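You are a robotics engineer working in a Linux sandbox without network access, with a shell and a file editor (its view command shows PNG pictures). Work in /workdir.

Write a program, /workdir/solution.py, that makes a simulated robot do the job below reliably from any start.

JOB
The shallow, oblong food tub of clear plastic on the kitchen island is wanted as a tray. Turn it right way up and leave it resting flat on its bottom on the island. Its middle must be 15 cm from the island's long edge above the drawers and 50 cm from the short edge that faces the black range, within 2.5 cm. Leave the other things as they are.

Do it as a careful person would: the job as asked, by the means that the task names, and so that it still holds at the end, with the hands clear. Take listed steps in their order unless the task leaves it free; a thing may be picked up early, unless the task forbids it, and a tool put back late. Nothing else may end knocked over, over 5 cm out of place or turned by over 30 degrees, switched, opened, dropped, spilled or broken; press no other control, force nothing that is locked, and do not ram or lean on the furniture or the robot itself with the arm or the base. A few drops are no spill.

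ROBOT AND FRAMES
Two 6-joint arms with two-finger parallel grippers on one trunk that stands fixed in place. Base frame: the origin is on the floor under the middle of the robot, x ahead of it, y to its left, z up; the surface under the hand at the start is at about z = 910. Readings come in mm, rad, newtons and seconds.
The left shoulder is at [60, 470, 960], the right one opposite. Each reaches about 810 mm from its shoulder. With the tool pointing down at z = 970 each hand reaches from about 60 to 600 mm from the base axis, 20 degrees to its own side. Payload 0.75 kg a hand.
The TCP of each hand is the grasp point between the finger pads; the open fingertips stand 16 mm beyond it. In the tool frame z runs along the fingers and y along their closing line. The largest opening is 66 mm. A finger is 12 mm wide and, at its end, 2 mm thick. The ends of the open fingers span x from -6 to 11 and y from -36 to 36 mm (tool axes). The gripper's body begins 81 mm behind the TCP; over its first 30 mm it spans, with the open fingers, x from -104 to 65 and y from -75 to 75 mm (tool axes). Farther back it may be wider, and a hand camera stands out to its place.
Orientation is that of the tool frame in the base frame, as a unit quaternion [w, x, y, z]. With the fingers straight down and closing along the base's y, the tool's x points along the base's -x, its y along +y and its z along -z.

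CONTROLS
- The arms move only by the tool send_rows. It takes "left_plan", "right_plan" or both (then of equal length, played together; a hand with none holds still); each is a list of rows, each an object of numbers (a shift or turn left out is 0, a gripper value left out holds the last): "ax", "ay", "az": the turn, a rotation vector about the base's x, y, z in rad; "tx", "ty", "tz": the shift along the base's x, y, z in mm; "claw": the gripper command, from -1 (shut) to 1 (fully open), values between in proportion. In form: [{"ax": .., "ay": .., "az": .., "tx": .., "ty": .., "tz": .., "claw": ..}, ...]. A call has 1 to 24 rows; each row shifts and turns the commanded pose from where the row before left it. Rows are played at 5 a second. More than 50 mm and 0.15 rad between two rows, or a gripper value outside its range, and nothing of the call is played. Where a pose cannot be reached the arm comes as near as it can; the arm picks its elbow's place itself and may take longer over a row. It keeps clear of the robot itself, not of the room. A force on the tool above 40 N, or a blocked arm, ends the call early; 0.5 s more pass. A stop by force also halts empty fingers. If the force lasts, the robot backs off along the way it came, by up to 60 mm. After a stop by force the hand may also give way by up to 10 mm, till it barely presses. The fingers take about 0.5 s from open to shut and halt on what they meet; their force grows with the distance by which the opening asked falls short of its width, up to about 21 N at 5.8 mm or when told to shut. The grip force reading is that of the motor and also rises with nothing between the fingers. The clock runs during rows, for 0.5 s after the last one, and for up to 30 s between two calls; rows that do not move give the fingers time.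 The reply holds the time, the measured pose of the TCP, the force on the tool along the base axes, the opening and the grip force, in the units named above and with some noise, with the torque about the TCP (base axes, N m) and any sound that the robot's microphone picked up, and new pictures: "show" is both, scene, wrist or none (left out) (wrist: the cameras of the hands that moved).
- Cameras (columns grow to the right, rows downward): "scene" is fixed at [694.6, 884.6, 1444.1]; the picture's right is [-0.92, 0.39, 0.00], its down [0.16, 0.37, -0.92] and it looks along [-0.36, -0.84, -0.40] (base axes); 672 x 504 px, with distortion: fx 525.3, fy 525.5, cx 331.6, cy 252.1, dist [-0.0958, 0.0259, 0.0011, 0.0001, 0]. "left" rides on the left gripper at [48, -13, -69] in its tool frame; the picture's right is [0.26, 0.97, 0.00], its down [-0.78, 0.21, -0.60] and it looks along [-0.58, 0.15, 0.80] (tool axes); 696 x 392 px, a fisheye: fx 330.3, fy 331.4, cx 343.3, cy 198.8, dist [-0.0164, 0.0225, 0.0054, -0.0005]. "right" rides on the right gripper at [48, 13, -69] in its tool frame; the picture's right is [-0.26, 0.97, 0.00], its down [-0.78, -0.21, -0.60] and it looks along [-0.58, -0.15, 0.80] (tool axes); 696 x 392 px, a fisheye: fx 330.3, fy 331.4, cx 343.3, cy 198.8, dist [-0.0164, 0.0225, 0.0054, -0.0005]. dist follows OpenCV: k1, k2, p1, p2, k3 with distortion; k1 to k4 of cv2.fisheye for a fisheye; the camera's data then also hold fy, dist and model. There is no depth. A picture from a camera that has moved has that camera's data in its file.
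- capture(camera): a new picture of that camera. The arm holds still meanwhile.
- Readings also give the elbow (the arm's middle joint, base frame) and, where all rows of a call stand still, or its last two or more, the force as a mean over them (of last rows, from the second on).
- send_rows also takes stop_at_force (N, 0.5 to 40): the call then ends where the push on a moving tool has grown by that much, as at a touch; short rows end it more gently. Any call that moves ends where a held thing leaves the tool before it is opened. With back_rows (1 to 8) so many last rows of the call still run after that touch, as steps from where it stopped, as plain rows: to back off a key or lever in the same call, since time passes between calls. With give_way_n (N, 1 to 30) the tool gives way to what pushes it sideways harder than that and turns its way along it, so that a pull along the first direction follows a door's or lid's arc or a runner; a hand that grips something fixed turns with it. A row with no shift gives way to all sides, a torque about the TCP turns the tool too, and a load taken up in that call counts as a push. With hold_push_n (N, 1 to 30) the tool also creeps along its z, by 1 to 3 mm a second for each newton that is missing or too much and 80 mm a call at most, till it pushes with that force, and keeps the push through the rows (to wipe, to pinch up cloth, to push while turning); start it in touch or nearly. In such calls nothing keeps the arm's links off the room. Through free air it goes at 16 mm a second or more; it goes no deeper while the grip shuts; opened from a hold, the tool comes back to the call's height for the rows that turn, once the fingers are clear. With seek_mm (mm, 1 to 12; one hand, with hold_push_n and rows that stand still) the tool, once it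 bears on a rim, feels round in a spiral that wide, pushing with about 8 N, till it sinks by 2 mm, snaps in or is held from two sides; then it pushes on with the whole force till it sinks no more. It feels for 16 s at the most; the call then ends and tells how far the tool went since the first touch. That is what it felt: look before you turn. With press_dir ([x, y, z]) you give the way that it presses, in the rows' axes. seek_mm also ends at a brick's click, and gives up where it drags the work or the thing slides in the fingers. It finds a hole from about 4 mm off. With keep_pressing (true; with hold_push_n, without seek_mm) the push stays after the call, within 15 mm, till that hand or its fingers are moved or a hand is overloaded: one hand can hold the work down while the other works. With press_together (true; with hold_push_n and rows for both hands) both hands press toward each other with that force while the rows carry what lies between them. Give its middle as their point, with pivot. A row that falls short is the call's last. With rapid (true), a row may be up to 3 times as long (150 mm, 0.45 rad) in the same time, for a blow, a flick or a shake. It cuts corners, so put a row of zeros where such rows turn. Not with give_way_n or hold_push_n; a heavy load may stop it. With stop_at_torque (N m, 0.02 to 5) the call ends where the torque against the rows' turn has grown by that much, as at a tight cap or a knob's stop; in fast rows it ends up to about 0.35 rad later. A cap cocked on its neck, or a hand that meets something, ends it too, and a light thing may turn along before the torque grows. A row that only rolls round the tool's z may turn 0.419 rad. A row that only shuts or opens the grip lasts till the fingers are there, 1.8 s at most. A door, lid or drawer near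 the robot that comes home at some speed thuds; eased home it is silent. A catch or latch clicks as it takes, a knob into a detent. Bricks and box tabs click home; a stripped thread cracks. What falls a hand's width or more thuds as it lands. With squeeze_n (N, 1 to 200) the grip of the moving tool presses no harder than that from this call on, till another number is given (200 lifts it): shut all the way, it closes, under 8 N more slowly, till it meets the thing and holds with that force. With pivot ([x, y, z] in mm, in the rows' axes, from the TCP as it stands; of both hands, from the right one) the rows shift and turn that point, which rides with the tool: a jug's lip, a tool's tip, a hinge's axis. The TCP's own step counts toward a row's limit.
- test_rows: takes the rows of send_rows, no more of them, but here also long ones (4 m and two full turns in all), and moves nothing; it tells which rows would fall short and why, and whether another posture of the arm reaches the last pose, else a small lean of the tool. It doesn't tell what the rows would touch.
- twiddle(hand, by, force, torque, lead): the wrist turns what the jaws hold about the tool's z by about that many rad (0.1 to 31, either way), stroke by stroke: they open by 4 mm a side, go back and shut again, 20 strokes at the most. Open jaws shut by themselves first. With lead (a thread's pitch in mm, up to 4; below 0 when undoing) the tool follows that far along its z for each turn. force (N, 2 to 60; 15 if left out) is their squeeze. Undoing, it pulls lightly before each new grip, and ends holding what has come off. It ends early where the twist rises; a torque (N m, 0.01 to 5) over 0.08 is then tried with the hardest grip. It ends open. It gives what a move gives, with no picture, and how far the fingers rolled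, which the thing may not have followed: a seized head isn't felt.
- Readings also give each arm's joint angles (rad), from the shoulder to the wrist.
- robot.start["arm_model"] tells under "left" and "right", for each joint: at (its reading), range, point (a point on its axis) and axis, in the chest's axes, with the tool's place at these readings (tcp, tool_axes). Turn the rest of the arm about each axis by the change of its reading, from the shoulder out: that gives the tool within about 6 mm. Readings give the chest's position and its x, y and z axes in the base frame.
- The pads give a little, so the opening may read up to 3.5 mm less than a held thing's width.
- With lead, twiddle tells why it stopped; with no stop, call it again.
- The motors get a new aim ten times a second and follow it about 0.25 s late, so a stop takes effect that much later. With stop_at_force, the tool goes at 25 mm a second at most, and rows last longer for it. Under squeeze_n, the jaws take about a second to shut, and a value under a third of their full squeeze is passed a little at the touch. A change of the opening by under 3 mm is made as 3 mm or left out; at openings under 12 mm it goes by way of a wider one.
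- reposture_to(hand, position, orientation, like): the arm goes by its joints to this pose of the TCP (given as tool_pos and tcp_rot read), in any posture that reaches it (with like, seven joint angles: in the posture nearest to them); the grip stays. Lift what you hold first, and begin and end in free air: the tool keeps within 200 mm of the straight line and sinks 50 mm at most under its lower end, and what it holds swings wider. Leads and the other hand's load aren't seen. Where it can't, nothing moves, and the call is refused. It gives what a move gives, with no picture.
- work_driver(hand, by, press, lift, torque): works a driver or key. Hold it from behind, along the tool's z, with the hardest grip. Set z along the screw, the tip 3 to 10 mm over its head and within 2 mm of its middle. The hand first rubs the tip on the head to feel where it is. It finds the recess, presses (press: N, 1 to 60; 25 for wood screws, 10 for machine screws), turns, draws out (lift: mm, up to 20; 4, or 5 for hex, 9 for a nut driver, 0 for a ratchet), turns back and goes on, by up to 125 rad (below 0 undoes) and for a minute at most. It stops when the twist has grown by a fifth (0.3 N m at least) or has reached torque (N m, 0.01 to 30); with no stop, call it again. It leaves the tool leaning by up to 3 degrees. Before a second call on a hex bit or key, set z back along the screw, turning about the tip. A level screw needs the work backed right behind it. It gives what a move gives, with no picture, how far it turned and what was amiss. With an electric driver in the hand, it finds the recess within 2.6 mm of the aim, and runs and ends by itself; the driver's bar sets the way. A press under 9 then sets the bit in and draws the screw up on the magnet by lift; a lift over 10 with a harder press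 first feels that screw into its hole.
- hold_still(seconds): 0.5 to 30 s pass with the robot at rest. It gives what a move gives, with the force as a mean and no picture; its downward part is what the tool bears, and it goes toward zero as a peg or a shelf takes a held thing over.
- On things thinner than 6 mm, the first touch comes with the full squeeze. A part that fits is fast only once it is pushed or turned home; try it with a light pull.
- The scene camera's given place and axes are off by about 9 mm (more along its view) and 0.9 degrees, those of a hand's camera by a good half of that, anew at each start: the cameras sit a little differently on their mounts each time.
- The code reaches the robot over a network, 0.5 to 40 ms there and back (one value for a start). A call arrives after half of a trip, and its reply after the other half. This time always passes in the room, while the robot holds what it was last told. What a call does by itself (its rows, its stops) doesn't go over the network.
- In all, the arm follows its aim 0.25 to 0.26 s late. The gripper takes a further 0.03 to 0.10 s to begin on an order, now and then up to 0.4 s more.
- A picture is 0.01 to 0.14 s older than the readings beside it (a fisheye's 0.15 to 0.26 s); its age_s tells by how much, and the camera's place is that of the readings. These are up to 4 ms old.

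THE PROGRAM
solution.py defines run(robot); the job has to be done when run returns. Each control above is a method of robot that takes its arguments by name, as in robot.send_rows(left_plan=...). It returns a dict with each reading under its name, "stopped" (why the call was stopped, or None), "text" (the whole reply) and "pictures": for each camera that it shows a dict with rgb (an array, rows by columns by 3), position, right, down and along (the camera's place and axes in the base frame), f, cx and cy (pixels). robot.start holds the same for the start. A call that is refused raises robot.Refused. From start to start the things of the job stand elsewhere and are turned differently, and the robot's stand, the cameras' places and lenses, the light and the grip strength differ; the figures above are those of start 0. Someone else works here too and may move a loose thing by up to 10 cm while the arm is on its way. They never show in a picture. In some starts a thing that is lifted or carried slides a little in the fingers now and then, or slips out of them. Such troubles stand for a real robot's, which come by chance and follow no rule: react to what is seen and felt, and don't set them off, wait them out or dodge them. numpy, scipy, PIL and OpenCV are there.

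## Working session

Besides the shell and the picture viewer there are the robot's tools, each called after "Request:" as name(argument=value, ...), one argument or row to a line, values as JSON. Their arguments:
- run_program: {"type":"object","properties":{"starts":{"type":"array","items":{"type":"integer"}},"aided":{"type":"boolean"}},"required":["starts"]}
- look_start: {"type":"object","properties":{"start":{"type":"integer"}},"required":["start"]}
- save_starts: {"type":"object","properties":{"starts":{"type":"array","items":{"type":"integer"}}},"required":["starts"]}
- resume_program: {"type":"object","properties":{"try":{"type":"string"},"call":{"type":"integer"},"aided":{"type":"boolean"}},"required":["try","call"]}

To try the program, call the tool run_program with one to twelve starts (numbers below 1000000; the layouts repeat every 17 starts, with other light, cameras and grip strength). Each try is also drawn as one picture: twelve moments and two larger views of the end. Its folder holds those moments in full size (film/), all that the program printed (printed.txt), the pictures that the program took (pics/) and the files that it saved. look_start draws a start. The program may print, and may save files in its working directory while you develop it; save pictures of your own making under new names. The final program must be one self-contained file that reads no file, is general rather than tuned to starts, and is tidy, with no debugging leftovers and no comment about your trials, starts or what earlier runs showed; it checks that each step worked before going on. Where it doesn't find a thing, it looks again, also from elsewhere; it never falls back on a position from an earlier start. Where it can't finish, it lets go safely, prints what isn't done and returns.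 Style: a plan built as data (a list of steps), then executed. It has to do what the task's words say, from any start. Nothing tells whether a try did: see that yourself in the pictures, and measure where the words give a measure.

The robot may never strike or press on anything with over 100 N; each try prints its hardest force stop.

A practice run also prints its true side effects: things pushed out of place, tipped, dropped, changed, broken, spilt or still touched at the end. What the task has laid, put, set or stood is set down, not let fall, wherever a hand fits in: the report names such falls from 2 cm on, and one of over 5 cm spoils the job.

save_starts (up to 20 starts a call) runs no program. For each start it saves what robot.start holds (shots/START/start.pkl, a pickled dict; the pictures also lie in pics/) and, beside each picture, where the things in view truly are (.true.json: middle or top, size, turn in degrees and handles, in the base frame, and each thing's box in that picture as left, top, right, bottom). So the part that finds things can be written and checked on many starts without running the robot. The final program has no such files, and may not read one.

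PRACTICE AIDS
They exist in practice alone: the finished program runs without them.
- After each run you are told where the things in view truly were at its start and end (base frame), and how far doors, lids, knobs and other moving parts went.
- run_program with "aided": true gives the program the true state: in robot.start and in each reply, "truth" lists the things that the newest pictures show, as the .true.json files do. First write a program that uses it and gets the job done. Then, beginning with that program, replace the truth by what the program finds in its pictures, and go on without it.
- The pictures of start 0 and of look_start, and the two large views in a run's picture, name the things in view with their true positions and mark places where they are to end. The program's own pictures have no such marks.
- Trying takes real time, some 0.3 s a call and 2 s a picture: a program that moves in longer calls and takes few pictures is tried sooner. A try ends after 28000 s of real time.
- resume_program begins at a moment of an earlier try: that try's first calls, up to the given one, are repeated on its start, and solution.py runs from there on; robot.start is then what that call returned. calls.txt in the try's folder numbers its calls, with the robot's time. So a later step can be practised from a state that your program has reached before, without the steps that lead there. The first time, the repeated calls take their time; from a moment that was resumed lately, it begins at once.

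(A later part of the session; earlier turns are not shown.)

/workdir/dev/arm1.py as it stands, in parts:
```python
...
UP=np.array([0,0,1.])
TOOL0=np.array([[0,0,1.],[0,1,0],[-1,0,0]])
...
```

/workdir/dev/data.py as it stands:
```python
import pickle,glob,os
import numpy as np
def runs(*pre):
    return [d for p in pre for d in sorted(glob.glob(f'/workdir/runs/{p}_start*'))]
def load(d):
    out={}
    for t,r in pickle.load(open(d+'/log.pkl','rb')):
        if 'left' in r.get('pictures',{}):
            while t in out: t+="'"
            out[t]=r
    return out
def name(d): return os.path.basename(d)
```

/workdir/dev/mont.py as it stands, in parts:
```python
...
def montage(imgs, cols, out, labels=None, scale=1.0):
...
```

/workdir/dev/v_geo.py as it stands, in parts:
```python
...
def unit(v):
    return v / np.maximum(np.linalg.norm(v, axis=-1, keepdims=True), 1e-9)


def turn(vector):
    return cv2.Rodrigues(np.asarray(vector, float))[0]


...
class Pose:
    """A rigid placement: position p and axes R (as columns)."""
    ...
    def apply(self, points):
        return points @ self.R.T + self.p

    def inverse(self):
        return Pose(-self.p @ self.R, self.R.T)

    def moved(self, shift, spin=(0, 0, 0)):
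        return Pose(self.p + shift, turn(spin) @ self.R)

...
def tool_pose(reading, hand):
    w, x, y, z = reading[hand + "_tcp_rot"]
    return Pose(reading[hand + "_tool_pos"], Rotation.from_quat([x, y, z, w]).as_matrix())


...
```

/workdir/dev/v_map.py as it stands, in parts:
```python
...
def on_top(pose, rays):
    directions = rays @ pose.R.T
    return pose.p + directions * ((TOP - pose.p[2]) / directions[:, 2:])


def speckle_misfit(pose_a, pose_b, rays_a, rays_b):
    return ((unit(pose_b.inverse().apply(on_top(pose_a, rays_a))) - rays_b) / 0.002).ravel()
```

```bash
cd /workdir/dev; cat > t8.py <<'E'
for f in('v_geo','v_view','v_map'): exec(open(f+'.py').read())
import pickle,sys
np.set_printoptions(suppress=True,linewidth=200,precision=2)
O=pickle.load(open('poses.pkl','rb')); C=pickle.load(open('links.pkl','rb'))
S=np.array([60,470,960.]); LL=(305.9,299.9,199.8); TOOL0=np.array([[0,0,1.],[0,1,0],[-1,0,0]])
def ik(P):
    a,b,c=LL; d=P.p-c*P.R[:,2]-S; D=np.linalg.norm(d)
    bend=np.arccos(min((D*D-a*a-b*b)/(2*a*b),1)); az=np.arctan2(d[1],d[0])
    el=np.arcsin(d[2]/D)+np.arctan2(b*np.sin(bend),a+b*np.cos(bend))
    M=(turn(UP*az)@turn(Y*(bend-el))).T@P.R@TOOL0.T
    return np.array([az,el,bend,np.arctan2(M[1,0],-M[2,0]),np.arccos(np.clip(M[0,0],-1,1)),np.arctan2(M[0,1],M[0,2])])
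def fk(q):
    a,b,c=LL; U=turn(UP*q[0])@turn(-Y*q[1]); F=U@turn(Y*q[2]); R=F@turn(X*q[3])@turn(Y*q[4])@turn(X*q[5])@TOOL0
    return Pose(S+a*U[:,0]+b*F[:,0]+c*R[:,2],R)
def torque(q):
    def pe(q):
        a,b,c=LL; U=turn(UP*q[0])@turn(-Y*q[1]); F=U@turn(Y*q[2]); R=F@turn(X*q[3])@turn(Y*q[4])@turn(X*q[5])@TOOL0
        return (2.5*a*U[2,0]+1.5*b*F[2,0]+0.9*(90*R[2,2]-10*R[2,0]))/100
    return -np.array([(pe(q+1e-4*e)-pe(q))/1e-4 for e in np.eye(6)])
def fit(n,use,sj,sp,sr,sag=np.zeros(6)):
    o=O[n]; links={k:v for k,v in C[n]['links'].items() if k[0] in use and k[1] in use}; mount=Pose(*o['mount'])
    Q=[ik(Pose(*t)) for t in o['tool']]; G=[sag*torque(q) for q in Q]
    def poses(x):
        m=mount.moved(x[6:9],x[9:12])
        return {k:fk(Q[k]+G[k]+x[:6]).moved(e[:3],e[3:])@m for k,e in zip(use,x[12:].reshape(-1,6))}
    sig=np.r_[sj,[1.]*3,[.009]*3,([sp]*3+[sr]*3)*len(use)]
    def res(x):
        P=poses(x*sig); return np.concatenate([x]+[speckle_misfit(P[i],P[j],*r) for (i,j),r in links.items()])
    s=least_squares(res,np.zeros(len(sig)),loss='soft_l1'); x=s.x*sig
    return x,poses(x),Q
def tubT(r):
    T=[t for t in r['truth'] if 'tub' in t['name']][0]; return np.array(T['centre'])
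if __name__=='__main__':
  for label,sj,sp,sr in (('indep',[1e-5]*6,6,.06),('joint',[.005,.015,.015,.03,.03,.03],2,.01),('joint tight',[.005,.015,.015,.03,.03,.03],1,.004)):
    E=[];XS=[]
    for n in O:
        use=[0,1,2,3,4]; x,P,Q=fit(n,use,sj,sp,sr); o=O[n]; log=dict(C[n]['log'])
        # move the island and tub found before into this frame, through the cameras
        def carry(k,p):
            old=Pose(*o['cam'][k]); return on_top(P[k],old.inverse().apply(np.array([p])))[0]
        isl=Pose(*o['isl']); corner=carry(0,isl.apply(-8*X)); far=carry(1,isl.apply(np.array([-8,-600,0])))
        y=unit(corner-far); isl=Pose(corner,np.column_stack([np.cross(y,UP),y,UP]))
        tub=P[3].apply(Pose(*o['cam'][3]).inverse().apply(o['tub']))
        e=x[12:].reshape(-1,6)[4]
        hand=fk(ik(tool_pose(log['in'],'left'))+x[:6]).moved(e[:3],e[3:])
        held=hand.inverse().apply(tub)
        put=(fk(ik(tool_pose(log['down'],'left'))+x[:6])).apply(held)
        true=tubT(log['v9'])-(o['true']+[-357,270,-55])
        E.append(np.r_[isl.inverse().apply(put)-true,(corner-o['true']-[-357,270,-55])[:2]]); XS.append(np.r_[x[:6],x[12:].reshape(-1,6)[:,3:].std()])
    E=np.array(E); print(label,'mean',E.mean(0),'sd',E.std(0),'max',np.abs(E).max(0)); print(np.degrees(XS).mean(0),np.degrees(XS).std(0))
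E
time python3 t8.py
```

```text
indep mean [ 5.99  6.03  5.25  3.74 -1.74] sd [6.6  8.19 4.12 5.55 4.78] max [20.4  22.6  13.59 15.47  9.37]
[-0.   -0.    0.   -0.    0.   -0.    1.33] [0.   0.   0.   0.   0.   0.   0.46]
joint mean [ 4.21  6.72  2.33  2.94 -2.88] sd [5.36 5.13 2.68 6.31 3.75] max [13.32 22.04  9.77 14.99  8.63]
[ 0.   -0.19 -0.03 -0.4   0.45 -0.03  0.11] [0.   0.09 0.15 1.62 1.46 1.5  0.02]
joint tight mean [ 3.88  5.79  2.56  3.44 -3.07] sd [5.57 5.06 2.64 6.62 3.53] max [13.68 21.1   9.74 15.92  8.27]
[ 0.   -0.32 -0.26 -0.39  0.56 -0.06  0.07] [0.   0.18 0.29 1.64 1.49 1.58 0.02]
real	0m24.382s
user	0m48.261s
sys	0m0.064s
```

```bash
cd /workdir/dev; cat > t9.py <<'E'
from t8 import *
def TT(r):
    T=[t for t in r.get('truth',[]) if 'tub' in t['name']]
    return T[0] if T else None
E=[]
for n in O:
    use=[0,1,2,3,4]; x,P,Q=fit(n,use,[.005,.015,.015,.03,.03,.03],2,.01); o=O[n]; log=dict(C[n]['log'])
    def carry(k,p):
        old=Pose(*o['cam'][k]); return on_top(P[k],old.inverse().apply(np.array([p])))[0]
    isl=Pose(*o['isl']); corner=carry(0,isl.apply(-8*X)); far=carry(1,isl.apply(np.array([-8,-600,0])))
    y=unit(corner-far); isl=Pose(corner,np.column_stack([np.cross(y,UP),y,UP]))
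    tub=P[3].apply(Pose(*o['cam'][3]).inverse().apply(o['tub']))
    e=x[12:].reshape(-1,6)[4]
    hand=fk(ik(tool_pose(log['shut'],'left'))+x[:6]).moved(e[:3],e[3:])
    held=hand.inverse().apply(tub); h0=held.copy()
    wall=hand.inverse().apply(tub+84*np.array([np.cos(o['tubyaw']),np.sin(o['tubyaw']),0])*np.sign(np.sin(o['tubyaw'])))
    held=np.array([wall[0],84*np.sign(held[1]),wall[2]])
    H=fk(ik(tool_pose(log['down'],'left'))+x[:6]); put=H.apply(held)
    c0=o['true']+[-357,270,-55]
    true=tubT(log['v9'])-c0
    err=isl.inverse().apply(put)-true
    E.append(err)
    print(n[4:].ljust(10),'wall',wall.round(0),'err',err.round(0),'shut',tubT(log['shut'])-o['true'],'down',tubT(log['down'])-c0,TT(log['down'])['tilt'],'end',true,'yaw',TT(log['v9'])['yaw'],round(np.degrees(np.arctan2(H.R[1,1],H.R[0,1]))%180),np.degrees(x[3:6]).round(1))
E=np.array(E); print(E.mean(0),E.std(0),np.abs(E).max(0))
E
time python3 t9.py
```

```text
start0     wall [12. 10.  3.] err [-1.  5.  1.] shut [4. 8. 1.] down [ 151. -490.   20.] 0 end [ 151. -490.   20.] yaw -169.0 11 [-1.4  0.1 -0.7]
start13    wall [10.  0.  7.] err [-1.  4.  5.] shut [1. 0. 0.] down [ 148. -498.   20.] 0 end [ 148. -498.   20.] yaw -171.0 10 [ 2.   1.2 -1.1]
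start7     wall [ 7. -4.  8.] err [0. 1. 5.] shut [-1. -5.  0.] down [ 145. -505.   23.] 2 end [ 143. -502.   20.] yaw -173.0 9 [ 2.6 -0.2  0.3]
start1     wall [12.  4.  7.] err [-1.  3.  1.] shut [1. 4. 1.] down [ 152. -491.   21.] 1 end [ 152. -491.   20.] yaw -169.0 11 [-1.5 -1.5  0.7]
start10    wall [11. 14. -0.] err [-1.  5. -2.] shut [ 4. 14.  0.] down [ 152. -484.   23.] 2 end [ 151. -484.   20.] yaw 179.0 179 [-1.4  2.1 -0.8]
start11    wall [7. 5. 4.] err [-2.  2. 13.] shut [-1.  5.  0.] down [ 149. -502.   23.] 2 end [ 148. -498.   20.] yaw -174.0 7 [1.1 1.6 2.9]
start12    wall [11. 15. -4.] err [-3.  6. -0.] shut [ 3. 15.  0.] down [ 152. -484.   23.] 3 end [ 152. -484.   20.] yaw -171.0 9 [-2.   1.9  0.6]
start14    wall [13.  1. 10.] err [ 2.  1. -3.] shut [4. 1. 4.] down [ 148. -494.   20.] 0 end [ 146. -491.   20.] yaw -167.0 13 [-0.5 -1.2 -2.9]
start2     wall [ 8. 11. -3.] err [1. 7. 5.] shut [ 0. 11.  1.] down [ 149. -497.   21.] 1 end [ 147. -494.   20.] yaw -175.0 7 [-0.4  3.2  2.3]
start3     wall [10.  8.  4.] err [-1.  5. -1.] shut [2. 8. 1.] down [ 152. -490.   20.] 0 end [ 152. -490.   20.] yaw -170.0 10 [-2.3 -0.2  0.7]
start4     wall [10. -3. 13.] err [1. 3. 1.] shut [ 3. -3.  4.] down [ 148. -501.   22.] 2 end [ 147. -500.   20.] yaw -167.0 13 [-0.1 -1.9 -2.5]
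start5     wall [11. 11. -1.] err [-1. 11.  2.] shut [ 2. 12.  0.] down [ 154. -491.   22.] 2 end [ 153. -492.   20.] yaw 178.0 178 [-2.7  1.3  2.2]
start6     wall [ 9. -1.  8.] err [0. 5. 4.] shut [ 0. -1.  0.] down [ 147. -501.   21.] 0 end [ 147. -501.   20.] yaw -171.0 10 [ 0.2 -0.4  1.1]
start8     wall [11.  2.  9.] err [-2.  7.  6.] shut [4. 3. 6.] down [ 151. -493.   25.] 5 end [ 152. -494.   20.] yaw -165.0 13 [-2.8 -2.2 -1.6]
start9     wall [9. 5. 2.] err [-0.  7. -0.] shut [0. 5. 0.] down [ 149. -493.   22.] 2 end [ 148. -494.   20.] yaw -172.0 8 [-0.2  1.4  0.9]
start101   wall [10. 11.  0.] err [-1.  4.  1.] shut [ 4. 11.  1.] down [ 151. -486.   20.] 0 end [ 151. -486.   20.] yaw -170.0 10 [-1.5  1.2 -0.2]
start1010  wall [ 8. -5.  7.] err [ 1. -0.  8.] shut [-1. -5.  1.] down [ 145. -504.   23.] 2 end [ 143. -500.   20.] yaw -172.0 9 [ 2.5 -0.1  0.7]
start15    wall [ 6. -2.  5.] err [-0.  8.  7.] shut [ 1. -1.  0.] down [ 146. -504.   20.] 0 end [ 146. -504.   20.] yaw 179.0 180 [ 1.2  0.2 -0.6]
start16    wall [ 8. 10.  2.] err [-0.  3. -1.] shut [3. 9. 1.] down [ 152. -490.   23.] 2 end [ 151. -489.   20.] yaw -170.0 10 [-1.4  1.1 -0.4]
start202   wall [ 9. -0.  8.] err [-0.  3. -0.] shut [1. 0. 0.] down [ 146. -498.   20.] 0 end [ 146. -499.   20.] yaw 179.0 180 [ 1.3  0.2 -0.6]
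start303   wall [10.  4.  7.] err [ 2.  2. -3.] shut [4. 3. 4.] down [ 147. -493.   20.] 0 end [ 145. -490.   20.] yaw -167.0 13 [-0.4 -1.1 -3. ]
start404   wall [10.  0.  7.] err [0. 2. 2.] shut [ 1. -1.  0.] down [ 147. -498.   21.] 1 end [ 147. -498.   20.] yaw -171.0 9 [ 1.9  1.1 -0.4]
start505   wall [11. 13. -1.] err [-2.  5.  0.] shut [ 2. 13.  0.] down [ 152. -486.   23.] 3 end [ 152. -486.   20.] yaw -171.0 9 [-2.   2.1  0.7]
start606   wall [7. 2. 4.] err [-2.  4.  5.] shut [-1.  2.  0.] down [ 148. -503.   25.] 3 end [ 147. -500.   20.] yaw -175.0 7 [1.1 1.5 2.3]
start707   wall [10. 14. -1.] err [-0. 22.  3.] shut [ 5. 14.  0.] down [ 151. -510.   20.] 0 end [ 150. -503.   20.] yaw 178.0 179 [-1.4  2.1 -0.6]
start808   wall [9. 7. 1.] err [-1.  6.  0.] shut [1. 6. 0.] down [ 149. -492.   21.] 2 end [ 149. -493.   20.] yaw -172.0 9 [-0.   1.3  0.5]
start909   wall [12.  2. 10.] err [-1. 16.  1.] shut [4. 2. 6.] down [ 155. -507.   21.] 1 end [ 152. -503.   20.] yaw -166.0 13 [-2.8 -2.6 -1.5]
[-0.48  5.44  2.24] [1.28 4.73 3.54] [ 3.   22.32 13.19]
real	0m8.091s
user	0m15.776s
sys	0m0.068s
```

```bash
cd /workdir/dev; cat > t10.py <<'E'
from data import *; from mont import *
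ims=[];lab=[]
for n in ('006_start5','007_start101','006_start14','007_start202'):
    L=load('/workdir/runs/'+n)
    for t in ('v3','v4','v5'):
        ims.append(np.ascontiguousarray(L[t]['pictures']['left']['rgb'][:,:,::-1])); lab.append(n+t)
montage(ims,3,'m.png',lab,scale=0.9)
E
python3 t10.py
```

```text
(no output)
```

View /workdir/dev/m.png

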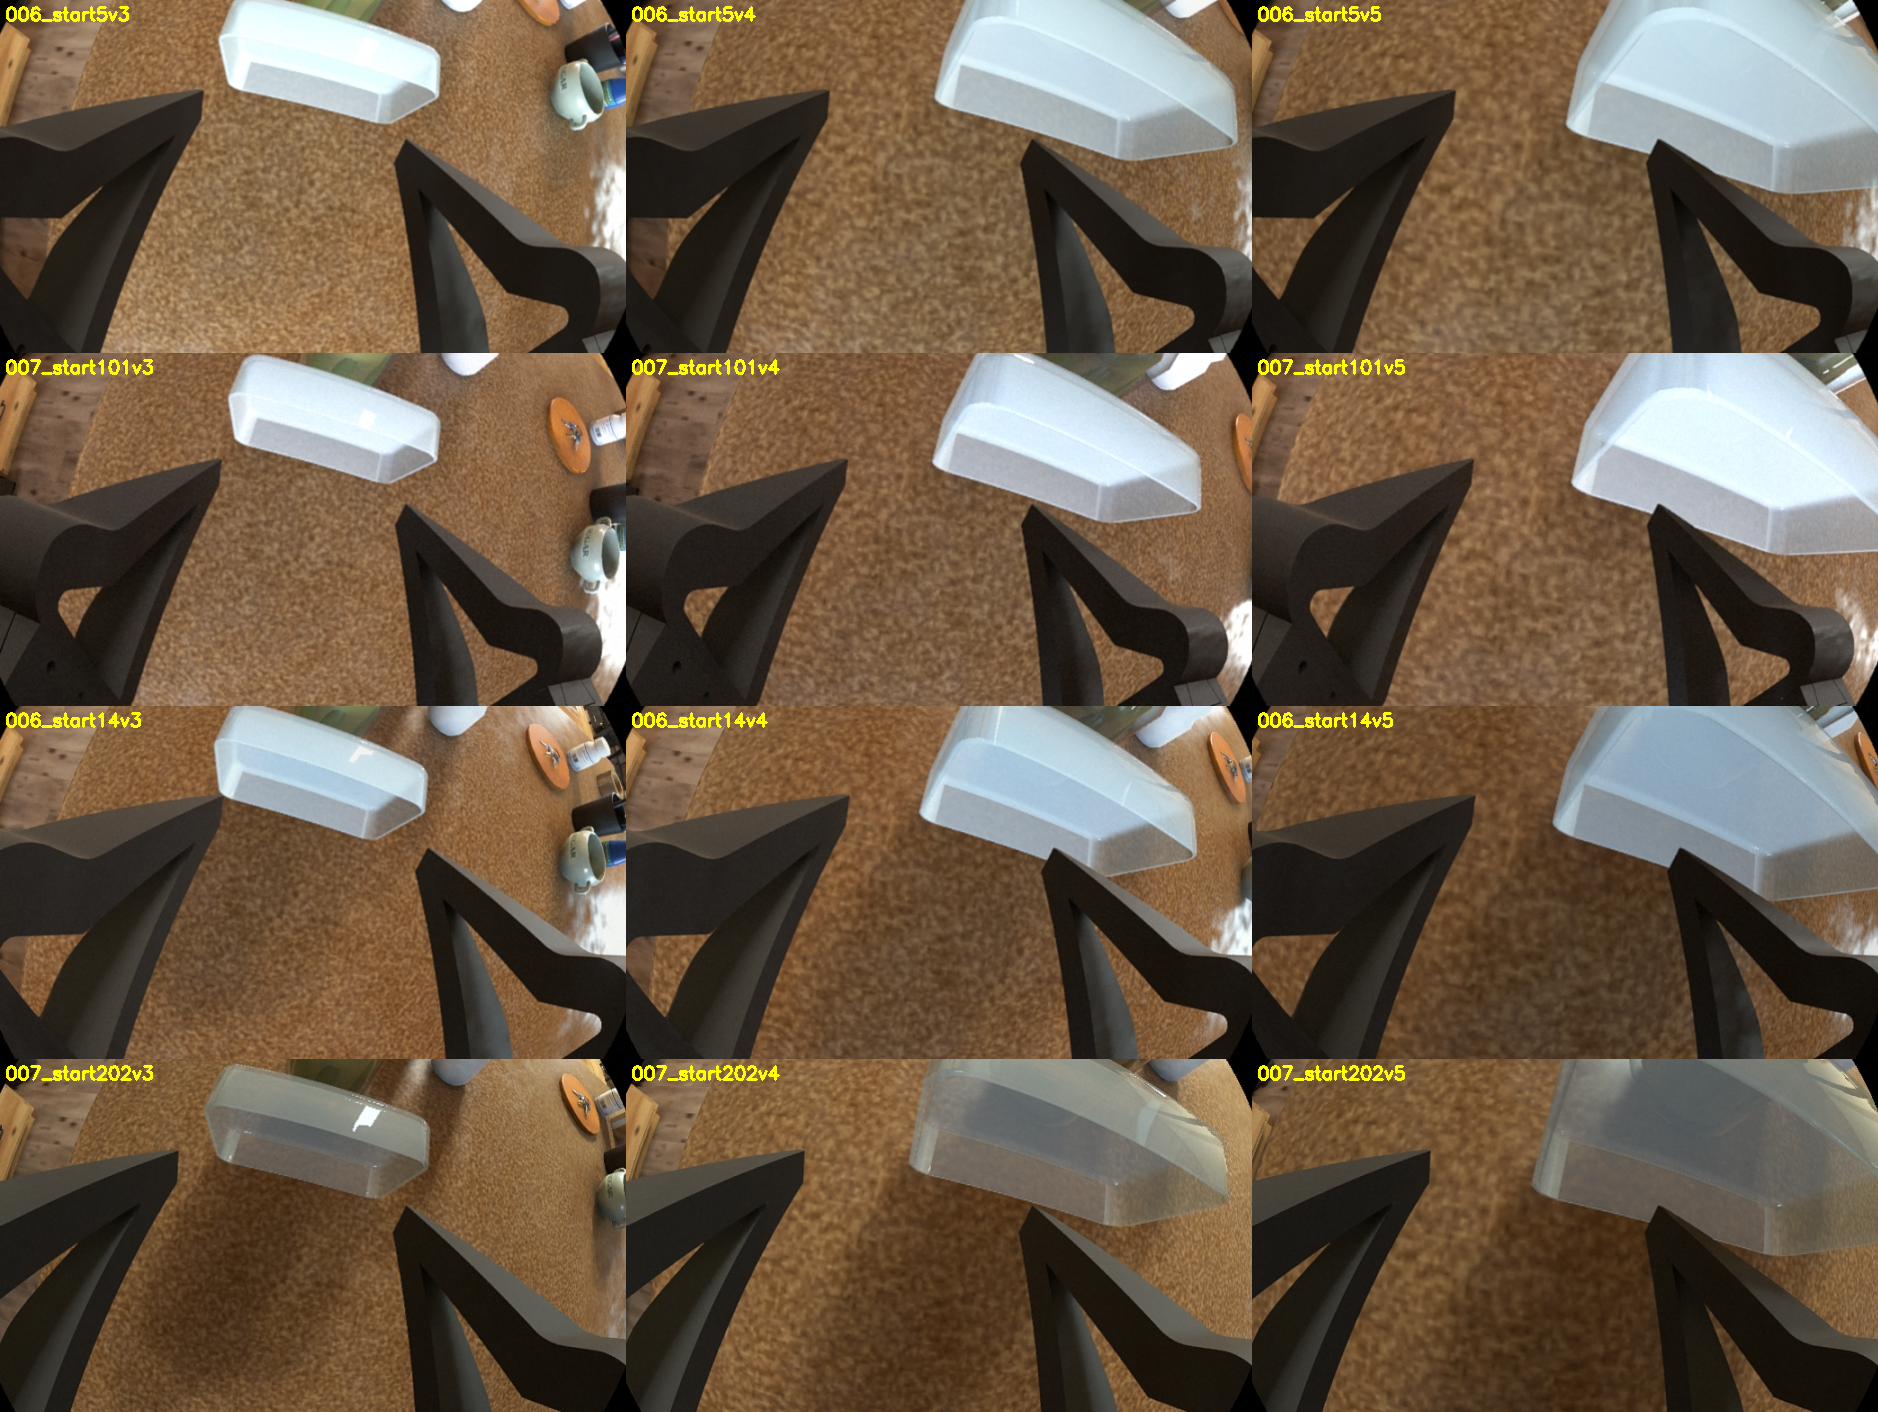

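```bash
cd /workdir/dev; for n in 005_start0 005_start13 006_start8 006_start11 007_start707 007_start909; do echo $n; grep -hE "^(pre|v5|in|shut|lift|turn|down|settle|open|STOP)" ../runs/$n/printed.txt ../runs/$n/out.txt 2>/dev/null | cut -c1-200; done; python3 - <<'E'
import pickle
l=pickle.load(open('/workdir/runs/004_start0/log.pkl','rb'))
for t,r in l:
    if r.get('stopped'): print(t,r['stopped'],'\n',r['text'][:1500])
l=pickle.load(open('/workdir/runs/004_start7/log.pkl','rb'))
for t,r in l:
    if r.get('stopped'): print(t,r['stopped'])
print(l[3][1].keys())
E
```

```text
005_start0
pre     t 16.0 aim [566. 285. 982.] err [-1.9 -0.8  0.8] [ 0.1  1.3 -0.2] F [0.9, -1.9, 6.0] gap 66.0 0.0 ([617.0, 200.0, 965.0], 89.0, 90, 910.0)
v5      t 16.9 aim [568. 286. 981.] err [-1.1 -1.3  0.4] [ 0.   1.3 -0.1] F [1.3, -2.1, 5.2] gap 66.0 0.1 ([617.0, 200.0, 965.0], 89.0, 90, 910.0)
in      t 18.8 aim [610. 285. 969.] err [-5.1  0.5 -6.7] [ 0.3  1.7 -0.1] F [-14.2, 6.5, -1.5] gap 66.0 0.2 ([617.0, 200.0, 965.0], 89.0, 90, 910.0)
shut    t 20.7 aim [610. 285. 969.] err [-3.4  1.6 -6.7] [0.8 1.7 0.2] F [-12.1, 6.9, 0.2] gap 2.0 20.9 ([621.0, 208.0, 966.0], 91.0, 90, 910.0)
lift    t 22.4 aim [ 558.  285. 1010.] err [  2.2   0.6 -17.2] [0.9 2.5 0.4] F [14.1, -6.6, -1.8] gap 2.0 21.1 ([575.0, 206.0, 995.0], 91.0, 88, 939.0)
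turn1   t 25.4 aim [ 342.  178. 1010.] err [ 0.8  3.5 -6.3] [ 1.1  1.6 -0.4] F [1.5, 0.0, 0.3] gap 2.0 20.7 ([409.0, 132.0, 993.0], 136.0, 36, 941.0)
turn2   t 28.7 aim [326. -40. 980.] err [-1.5  4.1 -5.9] [ 0.5  0.8 -0.3] F [-7.6, 13.3, -0.3] gap 2.0 20.8 ([408.0, -14.0, 955.0], -169.0, 3, 929.0)
down    t 30.0 aim [326. -40. 962.] err [-0.   2.2 -0.5] [-0.   0.3 -0.2] F [1.6, -1.2, 5.9] gap 2.0 21.2 ([409.0, -16.0, 943.0], -169.0, 3, 917.0)
settle  t 30.9 aim [326. -42. 958.] err [ 0.3  2.6 -4.1] [ 0.1  0.7 -0.2] F [-2.1, 5.4, 2.7] gap 2.0 20.9 ([410.0, -17.0, 936.0], -169.0, 3, 910.0)
down    t 32.9 aim [326. -42. 938.] err [ 1.  -0.4  6.6] [-0.8 -0.3 -0.5] F [1.4, 0.0, 10.4] gap 2.4 20.8 ([411.0, -20.0, 930.0], -169.0, 0, 910.0)
open    t 35.2 aim [326. -42. 938.] err [ 0.5 -0.5  6.7] [-0.9 -0.2 -0.6] F [-3.2, 0.8, -0.5] gap 26.4 0.0 ([411.0, -20.0, 930.0], -169.0, 0, 910.0)
005_start13
pre     t 16.0 aim [616. 235. 982.] err [-1.3 -1.5 -1.1] [ 0.2  1.2 -0.3] F [3.1, -2.5, 6.9] gap 65.9 0.1 ([667.0, 150.0, 965.0], 89.0, 90, 910.0)
v5      t 16.9 aim [618. 236. 983.] err [-1.  -0.9 -4.2] [ 0.2  1.6 -0. ] F [-0.3, -2.2, 4.5] gap 65.9 0.0 ([667.0, 150.0, 965.0], 89.0, 90, 910.0)
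in      t 18.9 aim [660. 236. 971.] err [-3.7 -0.7 -7.6] [ 0.4  1.8 -0.2] F [-16.8, 8.2, -2.5] gap 65.9 0.0 ([667.0, 150.0, 965.0], 89.0, 90, 910.0)
shut    t 20.8 aim [660. 236. 971.] err [-3.3 -0.5 -7.2] [ 0.4  1.8 -0.2] F [-14.8, 7.3, 0.3] gap 1.9 32.7 ([668.0, 150.0, 965.0], 89.0, 90, 910.0)
lift    t 22.6 aim [ 608.  235. 1010.] err [  2.5   0.8 -25.4] [1.3 2.9 0. ] F [19.1, -10.7, -0.5] gap 1.9 32.9 ([623.0, 151.0, 981.0], 89.0, 88, 921.0)
turn1   t 25.5 aim [ 392.  128. 1010.] err [ 1.4  3.8 -8.3] [ 0.9  1.6 -0. ] F [-1.0, 1.7, -0.6] gap 1.9 32.2 ([461.0, 84.0, 984.0], 136.0, 35, 931.0)
turn2   t 28.8 aim [376. -90. 980.] err [-1.3  4.7 -9.9] [ 0.5  0.8 -0.2] F [-12.0, 18.7, -2.2] gap 1.9 33.3 ([455.0, -71.0, 946.0], -171.0, 3, 922.0)
down    t 30.3 aim [376. -90. 962.] err [ 0.7  2.3 -3. ] [-0.1  0.2  0.2] F [0.4, 1.4, 2.8] gap 1.9 32.6 ([457.0, -74.0, 935.0], -171.0, 4, 911.0)
settle  t 31.2 aim [376. -92. 961.] err [ 1.3  4.7 -4.1] [0.1 0.3 0.4] F [-9.3, 16.7, 1.3] gap 1.9 32.6 ([457.0, -74.0, 934.0], -171.0, 4, 910.0)
down    t 33.1 aim [376. -92. 941.] err [ 2.3  0.  11.7] [-1.2 -0.5  0.4] F [3.0, -1.3, 13.1] gap 1.9 33.2 ([458.0, -78.0, 930.0], -171.0, 0, 910.0)
open    t 35.5 aim [376. -92. 941.] err [ 2.5  0.1 12. ] [-1.2 -0.5  0.3] F [-4.8, 5.6, -2.3] gap 25.9 0.0 ([458.0, -78.0, 930.0], -171.0, 0, 910.0)
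006_start8
pre     t 16.1 aim [566. 285. 982.] err [-2.8 -1.   2.2] [0.1 0.9 0.1] F [1.1, -1.5, 6.9] gap 66.0 0.1 ([617.0, 200.0, 965.0], 89.0, 90, 910.0)
v5      t 17.1 aim [569. 286. 980.] err [-2.4 -1.1  2.5] [0.3 1.2 0. ] F [1.1, -2.1, 6.2] gap 66.0 0.1 ([617.0, 200.0, 965.0], 89.0, 90, 910.0)
in      t 19.0 aim [611. 285. 968.] err [-5.3  0.6 -4.9] [0.8 1.8 0.2] F [-15.8, 5.2, 0.6] gap 66.0 0.1 ([617.0, 200.0, 965.0], 89.0, 90, 910.0)
shut    t 20.9 aim [611. 285. 968.] err [-4.2  0.4 -4.2] [0.5 1.7 0.1] F [-11.1, 3.6, 0.8] gap 1.9 33.1 ([621.0, 203.0, 971.0], 91.0, 90, 910.0)
lift    t 22.7 aim [ 558.  285. 1010.] err [  1.8   0.6 -19.1] [ 1.1  2.7 -0.1] F [16.8, -8.4, -2.1] gap 1.9 33.0 ([574.0, 202.0, 997.0], 91.0, 88, 936.0)
turn1   t 25.6 aim [ 342.  178. 1010.] err [ 0.7  2.7 -7.4] [ 0.9  1.6 -0.3] F [7.4, -6.2, 3.0] gap 1.9 33.2 ([407.0, 125.0, 989.0], 139.0, 30, 944.0)
turn2   t 28.9 aim [326. -40. 980.] err [-2.9  3.9 -5.6] [ 0.1  0.7 -0.4] F [-8.1, 13.9, -0.8] gap 1.9 32.9 ([406.0, -20.0, 957.0], -166.0, 7, 927.0)
down    t 30.3 aim [326. -40. 962.] err [-0.7  1.  -0.3] [-0.4  0.3 -0.3] F [2.7, -0.7, 5.4] gap 1.9 32.9 ([409.0, -22.0, 945.0], -166.0, 7, 914.0)
settle  t 31.2 aim [327. -41. 958.] err [-1.1  2.5 -2.9] [ 0.1  0.6 -0. ] F [-2.1, 6.4, 3.6] gap 1.9 32.8 ([409.0, -21.0, 939.0], -165.0, 6, 910.0)
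down    t 33.1 aim [327. -41. 938.] err [-0.2 -0.9  8.4] [-0.9 -0.7 -0.5] F [2.0, -1.8, 11.2] gap 2.0 33.2 ([411.0, -23.0, 935.0], -165.0, 5, 910.0)
open    t 34.7 aim [327. -41. 938.] err [-0.5  0.1  1.2] [-0.2 -0.1 -0.1] F [1.6, -0.5, 5.6] gap 26.0 0.1 ([412.0, -24.0, 930.0], -165.0, 0, 910.0)
006_start11
pre     t 16.1 aim [566. 285. 982.] err [-1.2 -2.   0.1] [ 0.2  1.1 -0. ] F [1.9, -2.4, 6.5] gap 65.9 0.1 ([617.0, 200.0, 965.0], 89.0, 90, 910.0)
v5      t 17.1 aim [568. 287. 982.] err [-1.1 -1.6 -3.4] [0.2 1.5 0.1] F [4.0, -3.5, 5.7] gap 65.9 0.0 ([617.0, 200.0, 965.0], 89.0, 90, 910.0)
in      t 19.1 aim [610. 286. 970.] err [-5.   0.2 -5.6] [ 0.3  1.6 -0.1] F [-15.2, 6.0, -0.8] gap 65.9 0.1 ([617.0, 200.0, 965.0], 89.0, 90, 910.0)
shut    t 21.0 aim [610. 286. 970.] err [-4.1  0.7 -4.9] [-0.1  1.4  0.6] F [-9.0, 4.2, 2.3] gap 2.5 21.7 ([616.0, 205.0, 965.0], 87.0, 90, 910.0)
lift    t 22.8 aim [ 558.  285. 1010.] err [  2.6  -0.8 -19.9] [ 1.1  2.7 -0.1] F [15.3, -8.1, -3.0] gap 2.1 22.1 ([570.0, 202.0, 983.0], 87.0, 88, 919.0)
turn1   t 25.8 aim [ 342.  178. 1010.] err [ 0.8  1.5 -7.8] [ 0.9  1.6 -0.3] F [1.3, -0.4, -2.4] gap 2.1 21.9 ([405.0, 126.0, 988.0], 131.0, 36, 934.0)
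turn2   t 29.2 aim [326. -40. 980.] err [-1.6  4.1 -5.8] [ 0.7  1.  -0.2] F [-7.1, 13.5, -0.9] gap 2.1 22.1 ([407.0, -26.0, 953.0], -175.0, 3, 928.0)
down    t 30.5 aim [326. -40. 962.] err [-0.1  0.4  0.1] [ 0.1  0.2 -0.2] F [3.1, -1.3, 6.5] gap 2.1 22.3 ([408.0, -31.0, 942.0], -175.0, 4, 915.0)
settle  t 31.5 aim [327. -40. 958.] err [ 1.   0.6 -0.9] [-0.3  0.1  0.1] F [3.2, -2.5, 7.0] gap 2.1 21.8 ([409.0, -30.0, 937.0], -174.0, 4, 910.0)
down    t 33.4 aim [327. -40. 938.] err [ 0.8 -1.2 14.2] [-1.9 -0.5  0.3] F [3.3, -1.6, 13.9] gap 2.1 22.0 ([409.0, -32.0, 933.0], -174.0, 2, 910.0)
open    t 35.0 aim [327. -40. 938.] err [-0.4  0.2  0.9] [-0.5  0.2  0.1] F [-1.4, 0.6, 3.4] gap 26.0 0.1 ([409.0, -32.0, 930.0], -174.0, 0, 910.0)
007_start707
pre     t 16.1 aim [566. 235. 982.] err [-1.6 -1.2 -0.1] [ 0.3  1.3 -0.1] F [1.0, -2.4, 5.3] gap 66.0 0.1 ([617.0, 150.0, 965.0], 89.0, 90, 910.0)
v5      t 17.0 aim [568. 236. 982.] err [-1.  -1.6 -2.8] [ 0.3  1.5 -0.2] F [2.3, -2.8, 5.6] gap 66.0 0.1 ([617.0, 150.0, 965.0], 89.0, 90, 910.0)
in      t 18.9 aim [610. 235. 970.] err [-3.8  0.3 -6.1] [ 0.5  1.6 -0.1] F [-14.0, 7.8, -1.2] gap 66.0 0.0 ([617.0, 150.0, 965.0], 89.0, 90, 910.0)
shut    t 20.9 aim [610. 235. 970.] err [-2.7  1.8 -6. ] [0.6 1.8 0.3] F [-11.8, 9.5, -0.3] gap 2.2 19.8 ([622.0, 164.0, 965.0], 92.0, 90, 910.0)
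lift    t 22.6 aim [ 558.  235. 1010.] err [  2.5  -0.6 -19.6] [ 1.2  2.7 -0. ] F [15.9, -9.2, -1.7] gap 5.1 0.0 ([580.0, 161.0, 967.0], 93.0, 86, 910.0)
turn1   t 25.6 aim [ 351.  138. 1010.] err [ 0.1  2.8 -1.1] [ 0.2  0.6 -0.2] F [1.8, -0.9, 4.0] gap 2.2 20.0 ([401.0, 81.0, 984.0], 131.0, 35, 932.0)
turn2   t 28.9 aim [326. -75. 980.] err [-2.6  2.4 -5.9] [ 0.3  1.  -0.2] F [-9.2, 14.5, -1.2] gap 2.2 19.5 ([408.0, -86.0, 950.0], 179.0, 6, 919.0)
down    t 30.3 aim [326. -75. 962.] err [-1.2  0.7 -1.7] [0.1 0.2 0. ] F [1.3, 0.5, 3.7] gap 2.2 19.9 ([409.0, -88.0, 939.0], 180.0, 5, 910.0)
settle  t 31.2 aim [327. -76. 960.] err [-2.1  0.3 -0.8] [ 0.   0.1 -0.3] F [2.2, -2.2, 4.7] gap 2.2 19.3 ([410.0, -89.0, 938.0], 180.0, 5, 910.0)
down    t 33.2 aim [327. -76. 940.] err [-1.8 -0.4  6. ] [-0.8 -0.6 -0.6] F [0.5, -1.7, 8.9] gap 2.2 19.8 ([411.0, -90.0, 930.0], 180.0, 0, 910.0)
open    t 34.7 aim [327. -76. 940.] err [-1.1 -0.3  2.7] [-0.7 -0.4 -0.5] F [-0.8, 1.0, 6.3] gap 26.2 0.1 ([412.0, -89.0, 930.0], 180.0, 0, 910.0)
007_start909
pre     t 16.1 aim [566. 285. 982.] err [-2.8  0.3  0.3] [0.1 1.1 0.3] F [0.8, -1.8, 6.6] gap 66.0 0.0 ([617.0, 200.0, 965.0], 89.0, 90, 910.0)
v5      t 17.1 aim [569. 285. 982.] err [-1.7  0.5  0.1] [0.1 1.  0.3] F [1.1, -0.8, 5.9] gap 66.0 0.0 ([617.0, 200.0, 965.0], 89.0, 90, 910.0)
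in      t 19.0 aim [611. 284. 970.] err [-6.1  0.2 -5.5] [0.4 1.7 0.2] F [-15.0, 5.6, -0.1] gap 66.0 0.1 ([617.0, 200.0, 965.0], 89.0, 90, 910.0)
shut    t 20.9 aim [611. 284. 970.] err [-4.5  0.1 -4.8] [0.4 1.6 0.2] F [-6.0, 2.2, 3.7] gap 2.0 20.6 ([621.0, 202.0, 971.0], 91.0, 90, 910.0)
lift    t 22.7 aim [ 558.  285. 1010.] err [  2.7   0.7 -19.4] [1.  2.9 0.1] F [16.5, -7.8, -2.5] gap 2.0 21.1 ([575.0, 201.0, 982.0], 91.0, 90, 921.0)
turn1   t 25.6 aim [ 342.  178. 1010.] err [ 0.7  2.6 -7.6] [ 1.   1.6 -0.4] F [6.5, -6.1, 3.3] gap 2.0 21.3 ([399.0, 116.0, 981.0], 139.0, 35, 933.0)
turn2   t 29.0 aim [326. -40. 980.] err [-2.   4.1 -6.5] [ 0.4  0.8 -0.1] F [-9.0, 14.8, -1.2] gap 2.0 20.5 ([410.0, -32.0, 955.0], -166.0, 5, 926.0)
down    t 30.4 aim [326. -40. 962.] err [-0.2  1.5  0. ] [-0.1  0.3 -0. ] F [2.5, -2.0, 5.4] gap 2.0 20.5 ([413.0, -35.0, 944.0], -166.0, 5, 916.0)
settle  t 31.3 aim [327. -41. 958.] err [ 0.2  1.9 -1.3] [-0.2  0.6  0.1] F [-0.5, 0.7, 5.1] gap 2.0 21.4 ([413.0, -35.0, 938.0], -166.0, 5, 910.0)
down    t 33.2 aim [327. -41. 938.] err [ 0.2 -1.   6.6] [-1.  -0.4 -0.3] F [1.1, -1.0, 9.3] gap 2.2 21.1 ([415.0, -37.0, 931.0], -165.0, 1, 910.0)
open    t 34.8 aim [327. -41. 938.] err [-1.3 -0.1 -0.1] [-0.5 -0.  -0.4] F [0.2, 0.7, 4.5] gap 26.4 0.0 ([415.0, -37.0, 930.0], -165.0, 0, 910.0)
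turn stopped in row 12 (left hand): the arm was blocked (hand on something outside); the commanded pose is now the measured one 
 t: 21.0
left_tool_pos: [535.8, 174.6, 1034.7]
left_tcp_rot: [0.442, 0.109, 0.835, 0.307]
left_wrist_force: [-2.1, 6.1, 6.2]
left_torque: [0.44, 0.0, -0.33]
left_finger_gap: 27.2
left_grip_force: 18.7
left_joint angles: [0.878, 0.522, 0.0, 1.292, -1.183, 1.278, 0.969]
left_elbow: [189.0, 315.1, 1190.1]
right_tool_pos: [300.1, -470.0, 1157.9]
right_tcp_rot: [-0.004, -0.001, 1.0, 0.002]
right_wrist_force: [-0.7, 0.2, -0.7]
right_torque: [-0.04, -0.01, -0.02]
right_finger_gap: 66.0
right_grip_force: 0.2
right_joint angles: [-0.003, -0.337, 0.0, 1.585, 0.003, 1.902, -0.003]
right_elbow: [16.9, -469.8, 1263.0]
left joints allow a turn about the tool's z of: [4.014, -1.92]
chest position: [-0.2, -0.1, 959.9]
chest axes: [[1.0, 0.0, 0.0001], [0.0, 1.0, 0.0], [-0.0001, 0.0, 1.0]]
stops so far: 1
stopped in row 12 (left hand): the arm was blocked (hand on something outside); the commanded pose is now the measured one
down stopped in row 3 (left hand): the held thing left the tool; the commanded pose is now the measured one 
 t: 22.1
left_tool_pos: [528.7, 168.0, 1025.4]
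left_tcp_rot: [0.438, 0.104, 0.839, 0.306]
left_wrist_force: [-0.8, -0.4, -1.6]
left_torque: [0.12, 0.01, 0.26]
left_finger_gap: 0.0
left_grip_force: 16.8
left_joint angles: [0.895, 0.538, 0.0, 1.29, -1.175, 1.295, 0.995]
left_elbow: [188.0, 310.0, 1187.0]
right_tool_pos: [300.1, -469.9, 1157.9]
right_tcp_rot: [-0.004, -0.001, 1.0, 0.002]
right_wrist_force: [0.5, -0.2, -0.2]
right_torque: [-0.04, -0.03, -0.07]
right_finger_gap: 66.0
right_grip_force: 0.2
right_joint angles: [-0.003, -0.337, 0.0, 1.585, 0.003, 1.902, -0.003]
right_elbow: [16.9, -469.8, 1263.0]
left joints allow a turn about the tool's z of: [4.014, -1.92]
chest position: [-0.1, 0.0, 959.9]
chest axes: [[1.0, 0.0, 0.0], [0.0, 1.0, 0.0], [0.0, 0.0, 1.0]]
stops so far: 1
stopped in row 3 (left hand): the held thing left the tool; the commanded pose is now the measured one
turn stopped in row 11 (left hand): the arm was blocked; the commanded pose is now the measured one
down stopped in row 11 (left hand): the force on the tool passed its limit at 40 N (the readings are from after the stop); the commanded pose is now the measured one
dict_keys(['stopped', 'text', 't', 'left_tool_pos', 'left_tcp_rot', 'left_wrist_force', 'left_mean force', 'left_torque', 'left_finger_gap', 'left_grip_force', 'left_joint angles', 'left_elbow', 'right_tool_pos', 'right_tcp_rot', 'right_wrist_force', 'right_mean force', 'right_torque', 'right_finger_gap', 'right_grip_force', 'right_joint angles', 'right_elbow', "left joints allow a turn about the tool's z of", 'chest position', 'chest axes', 'truth', 'pictures'])
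```

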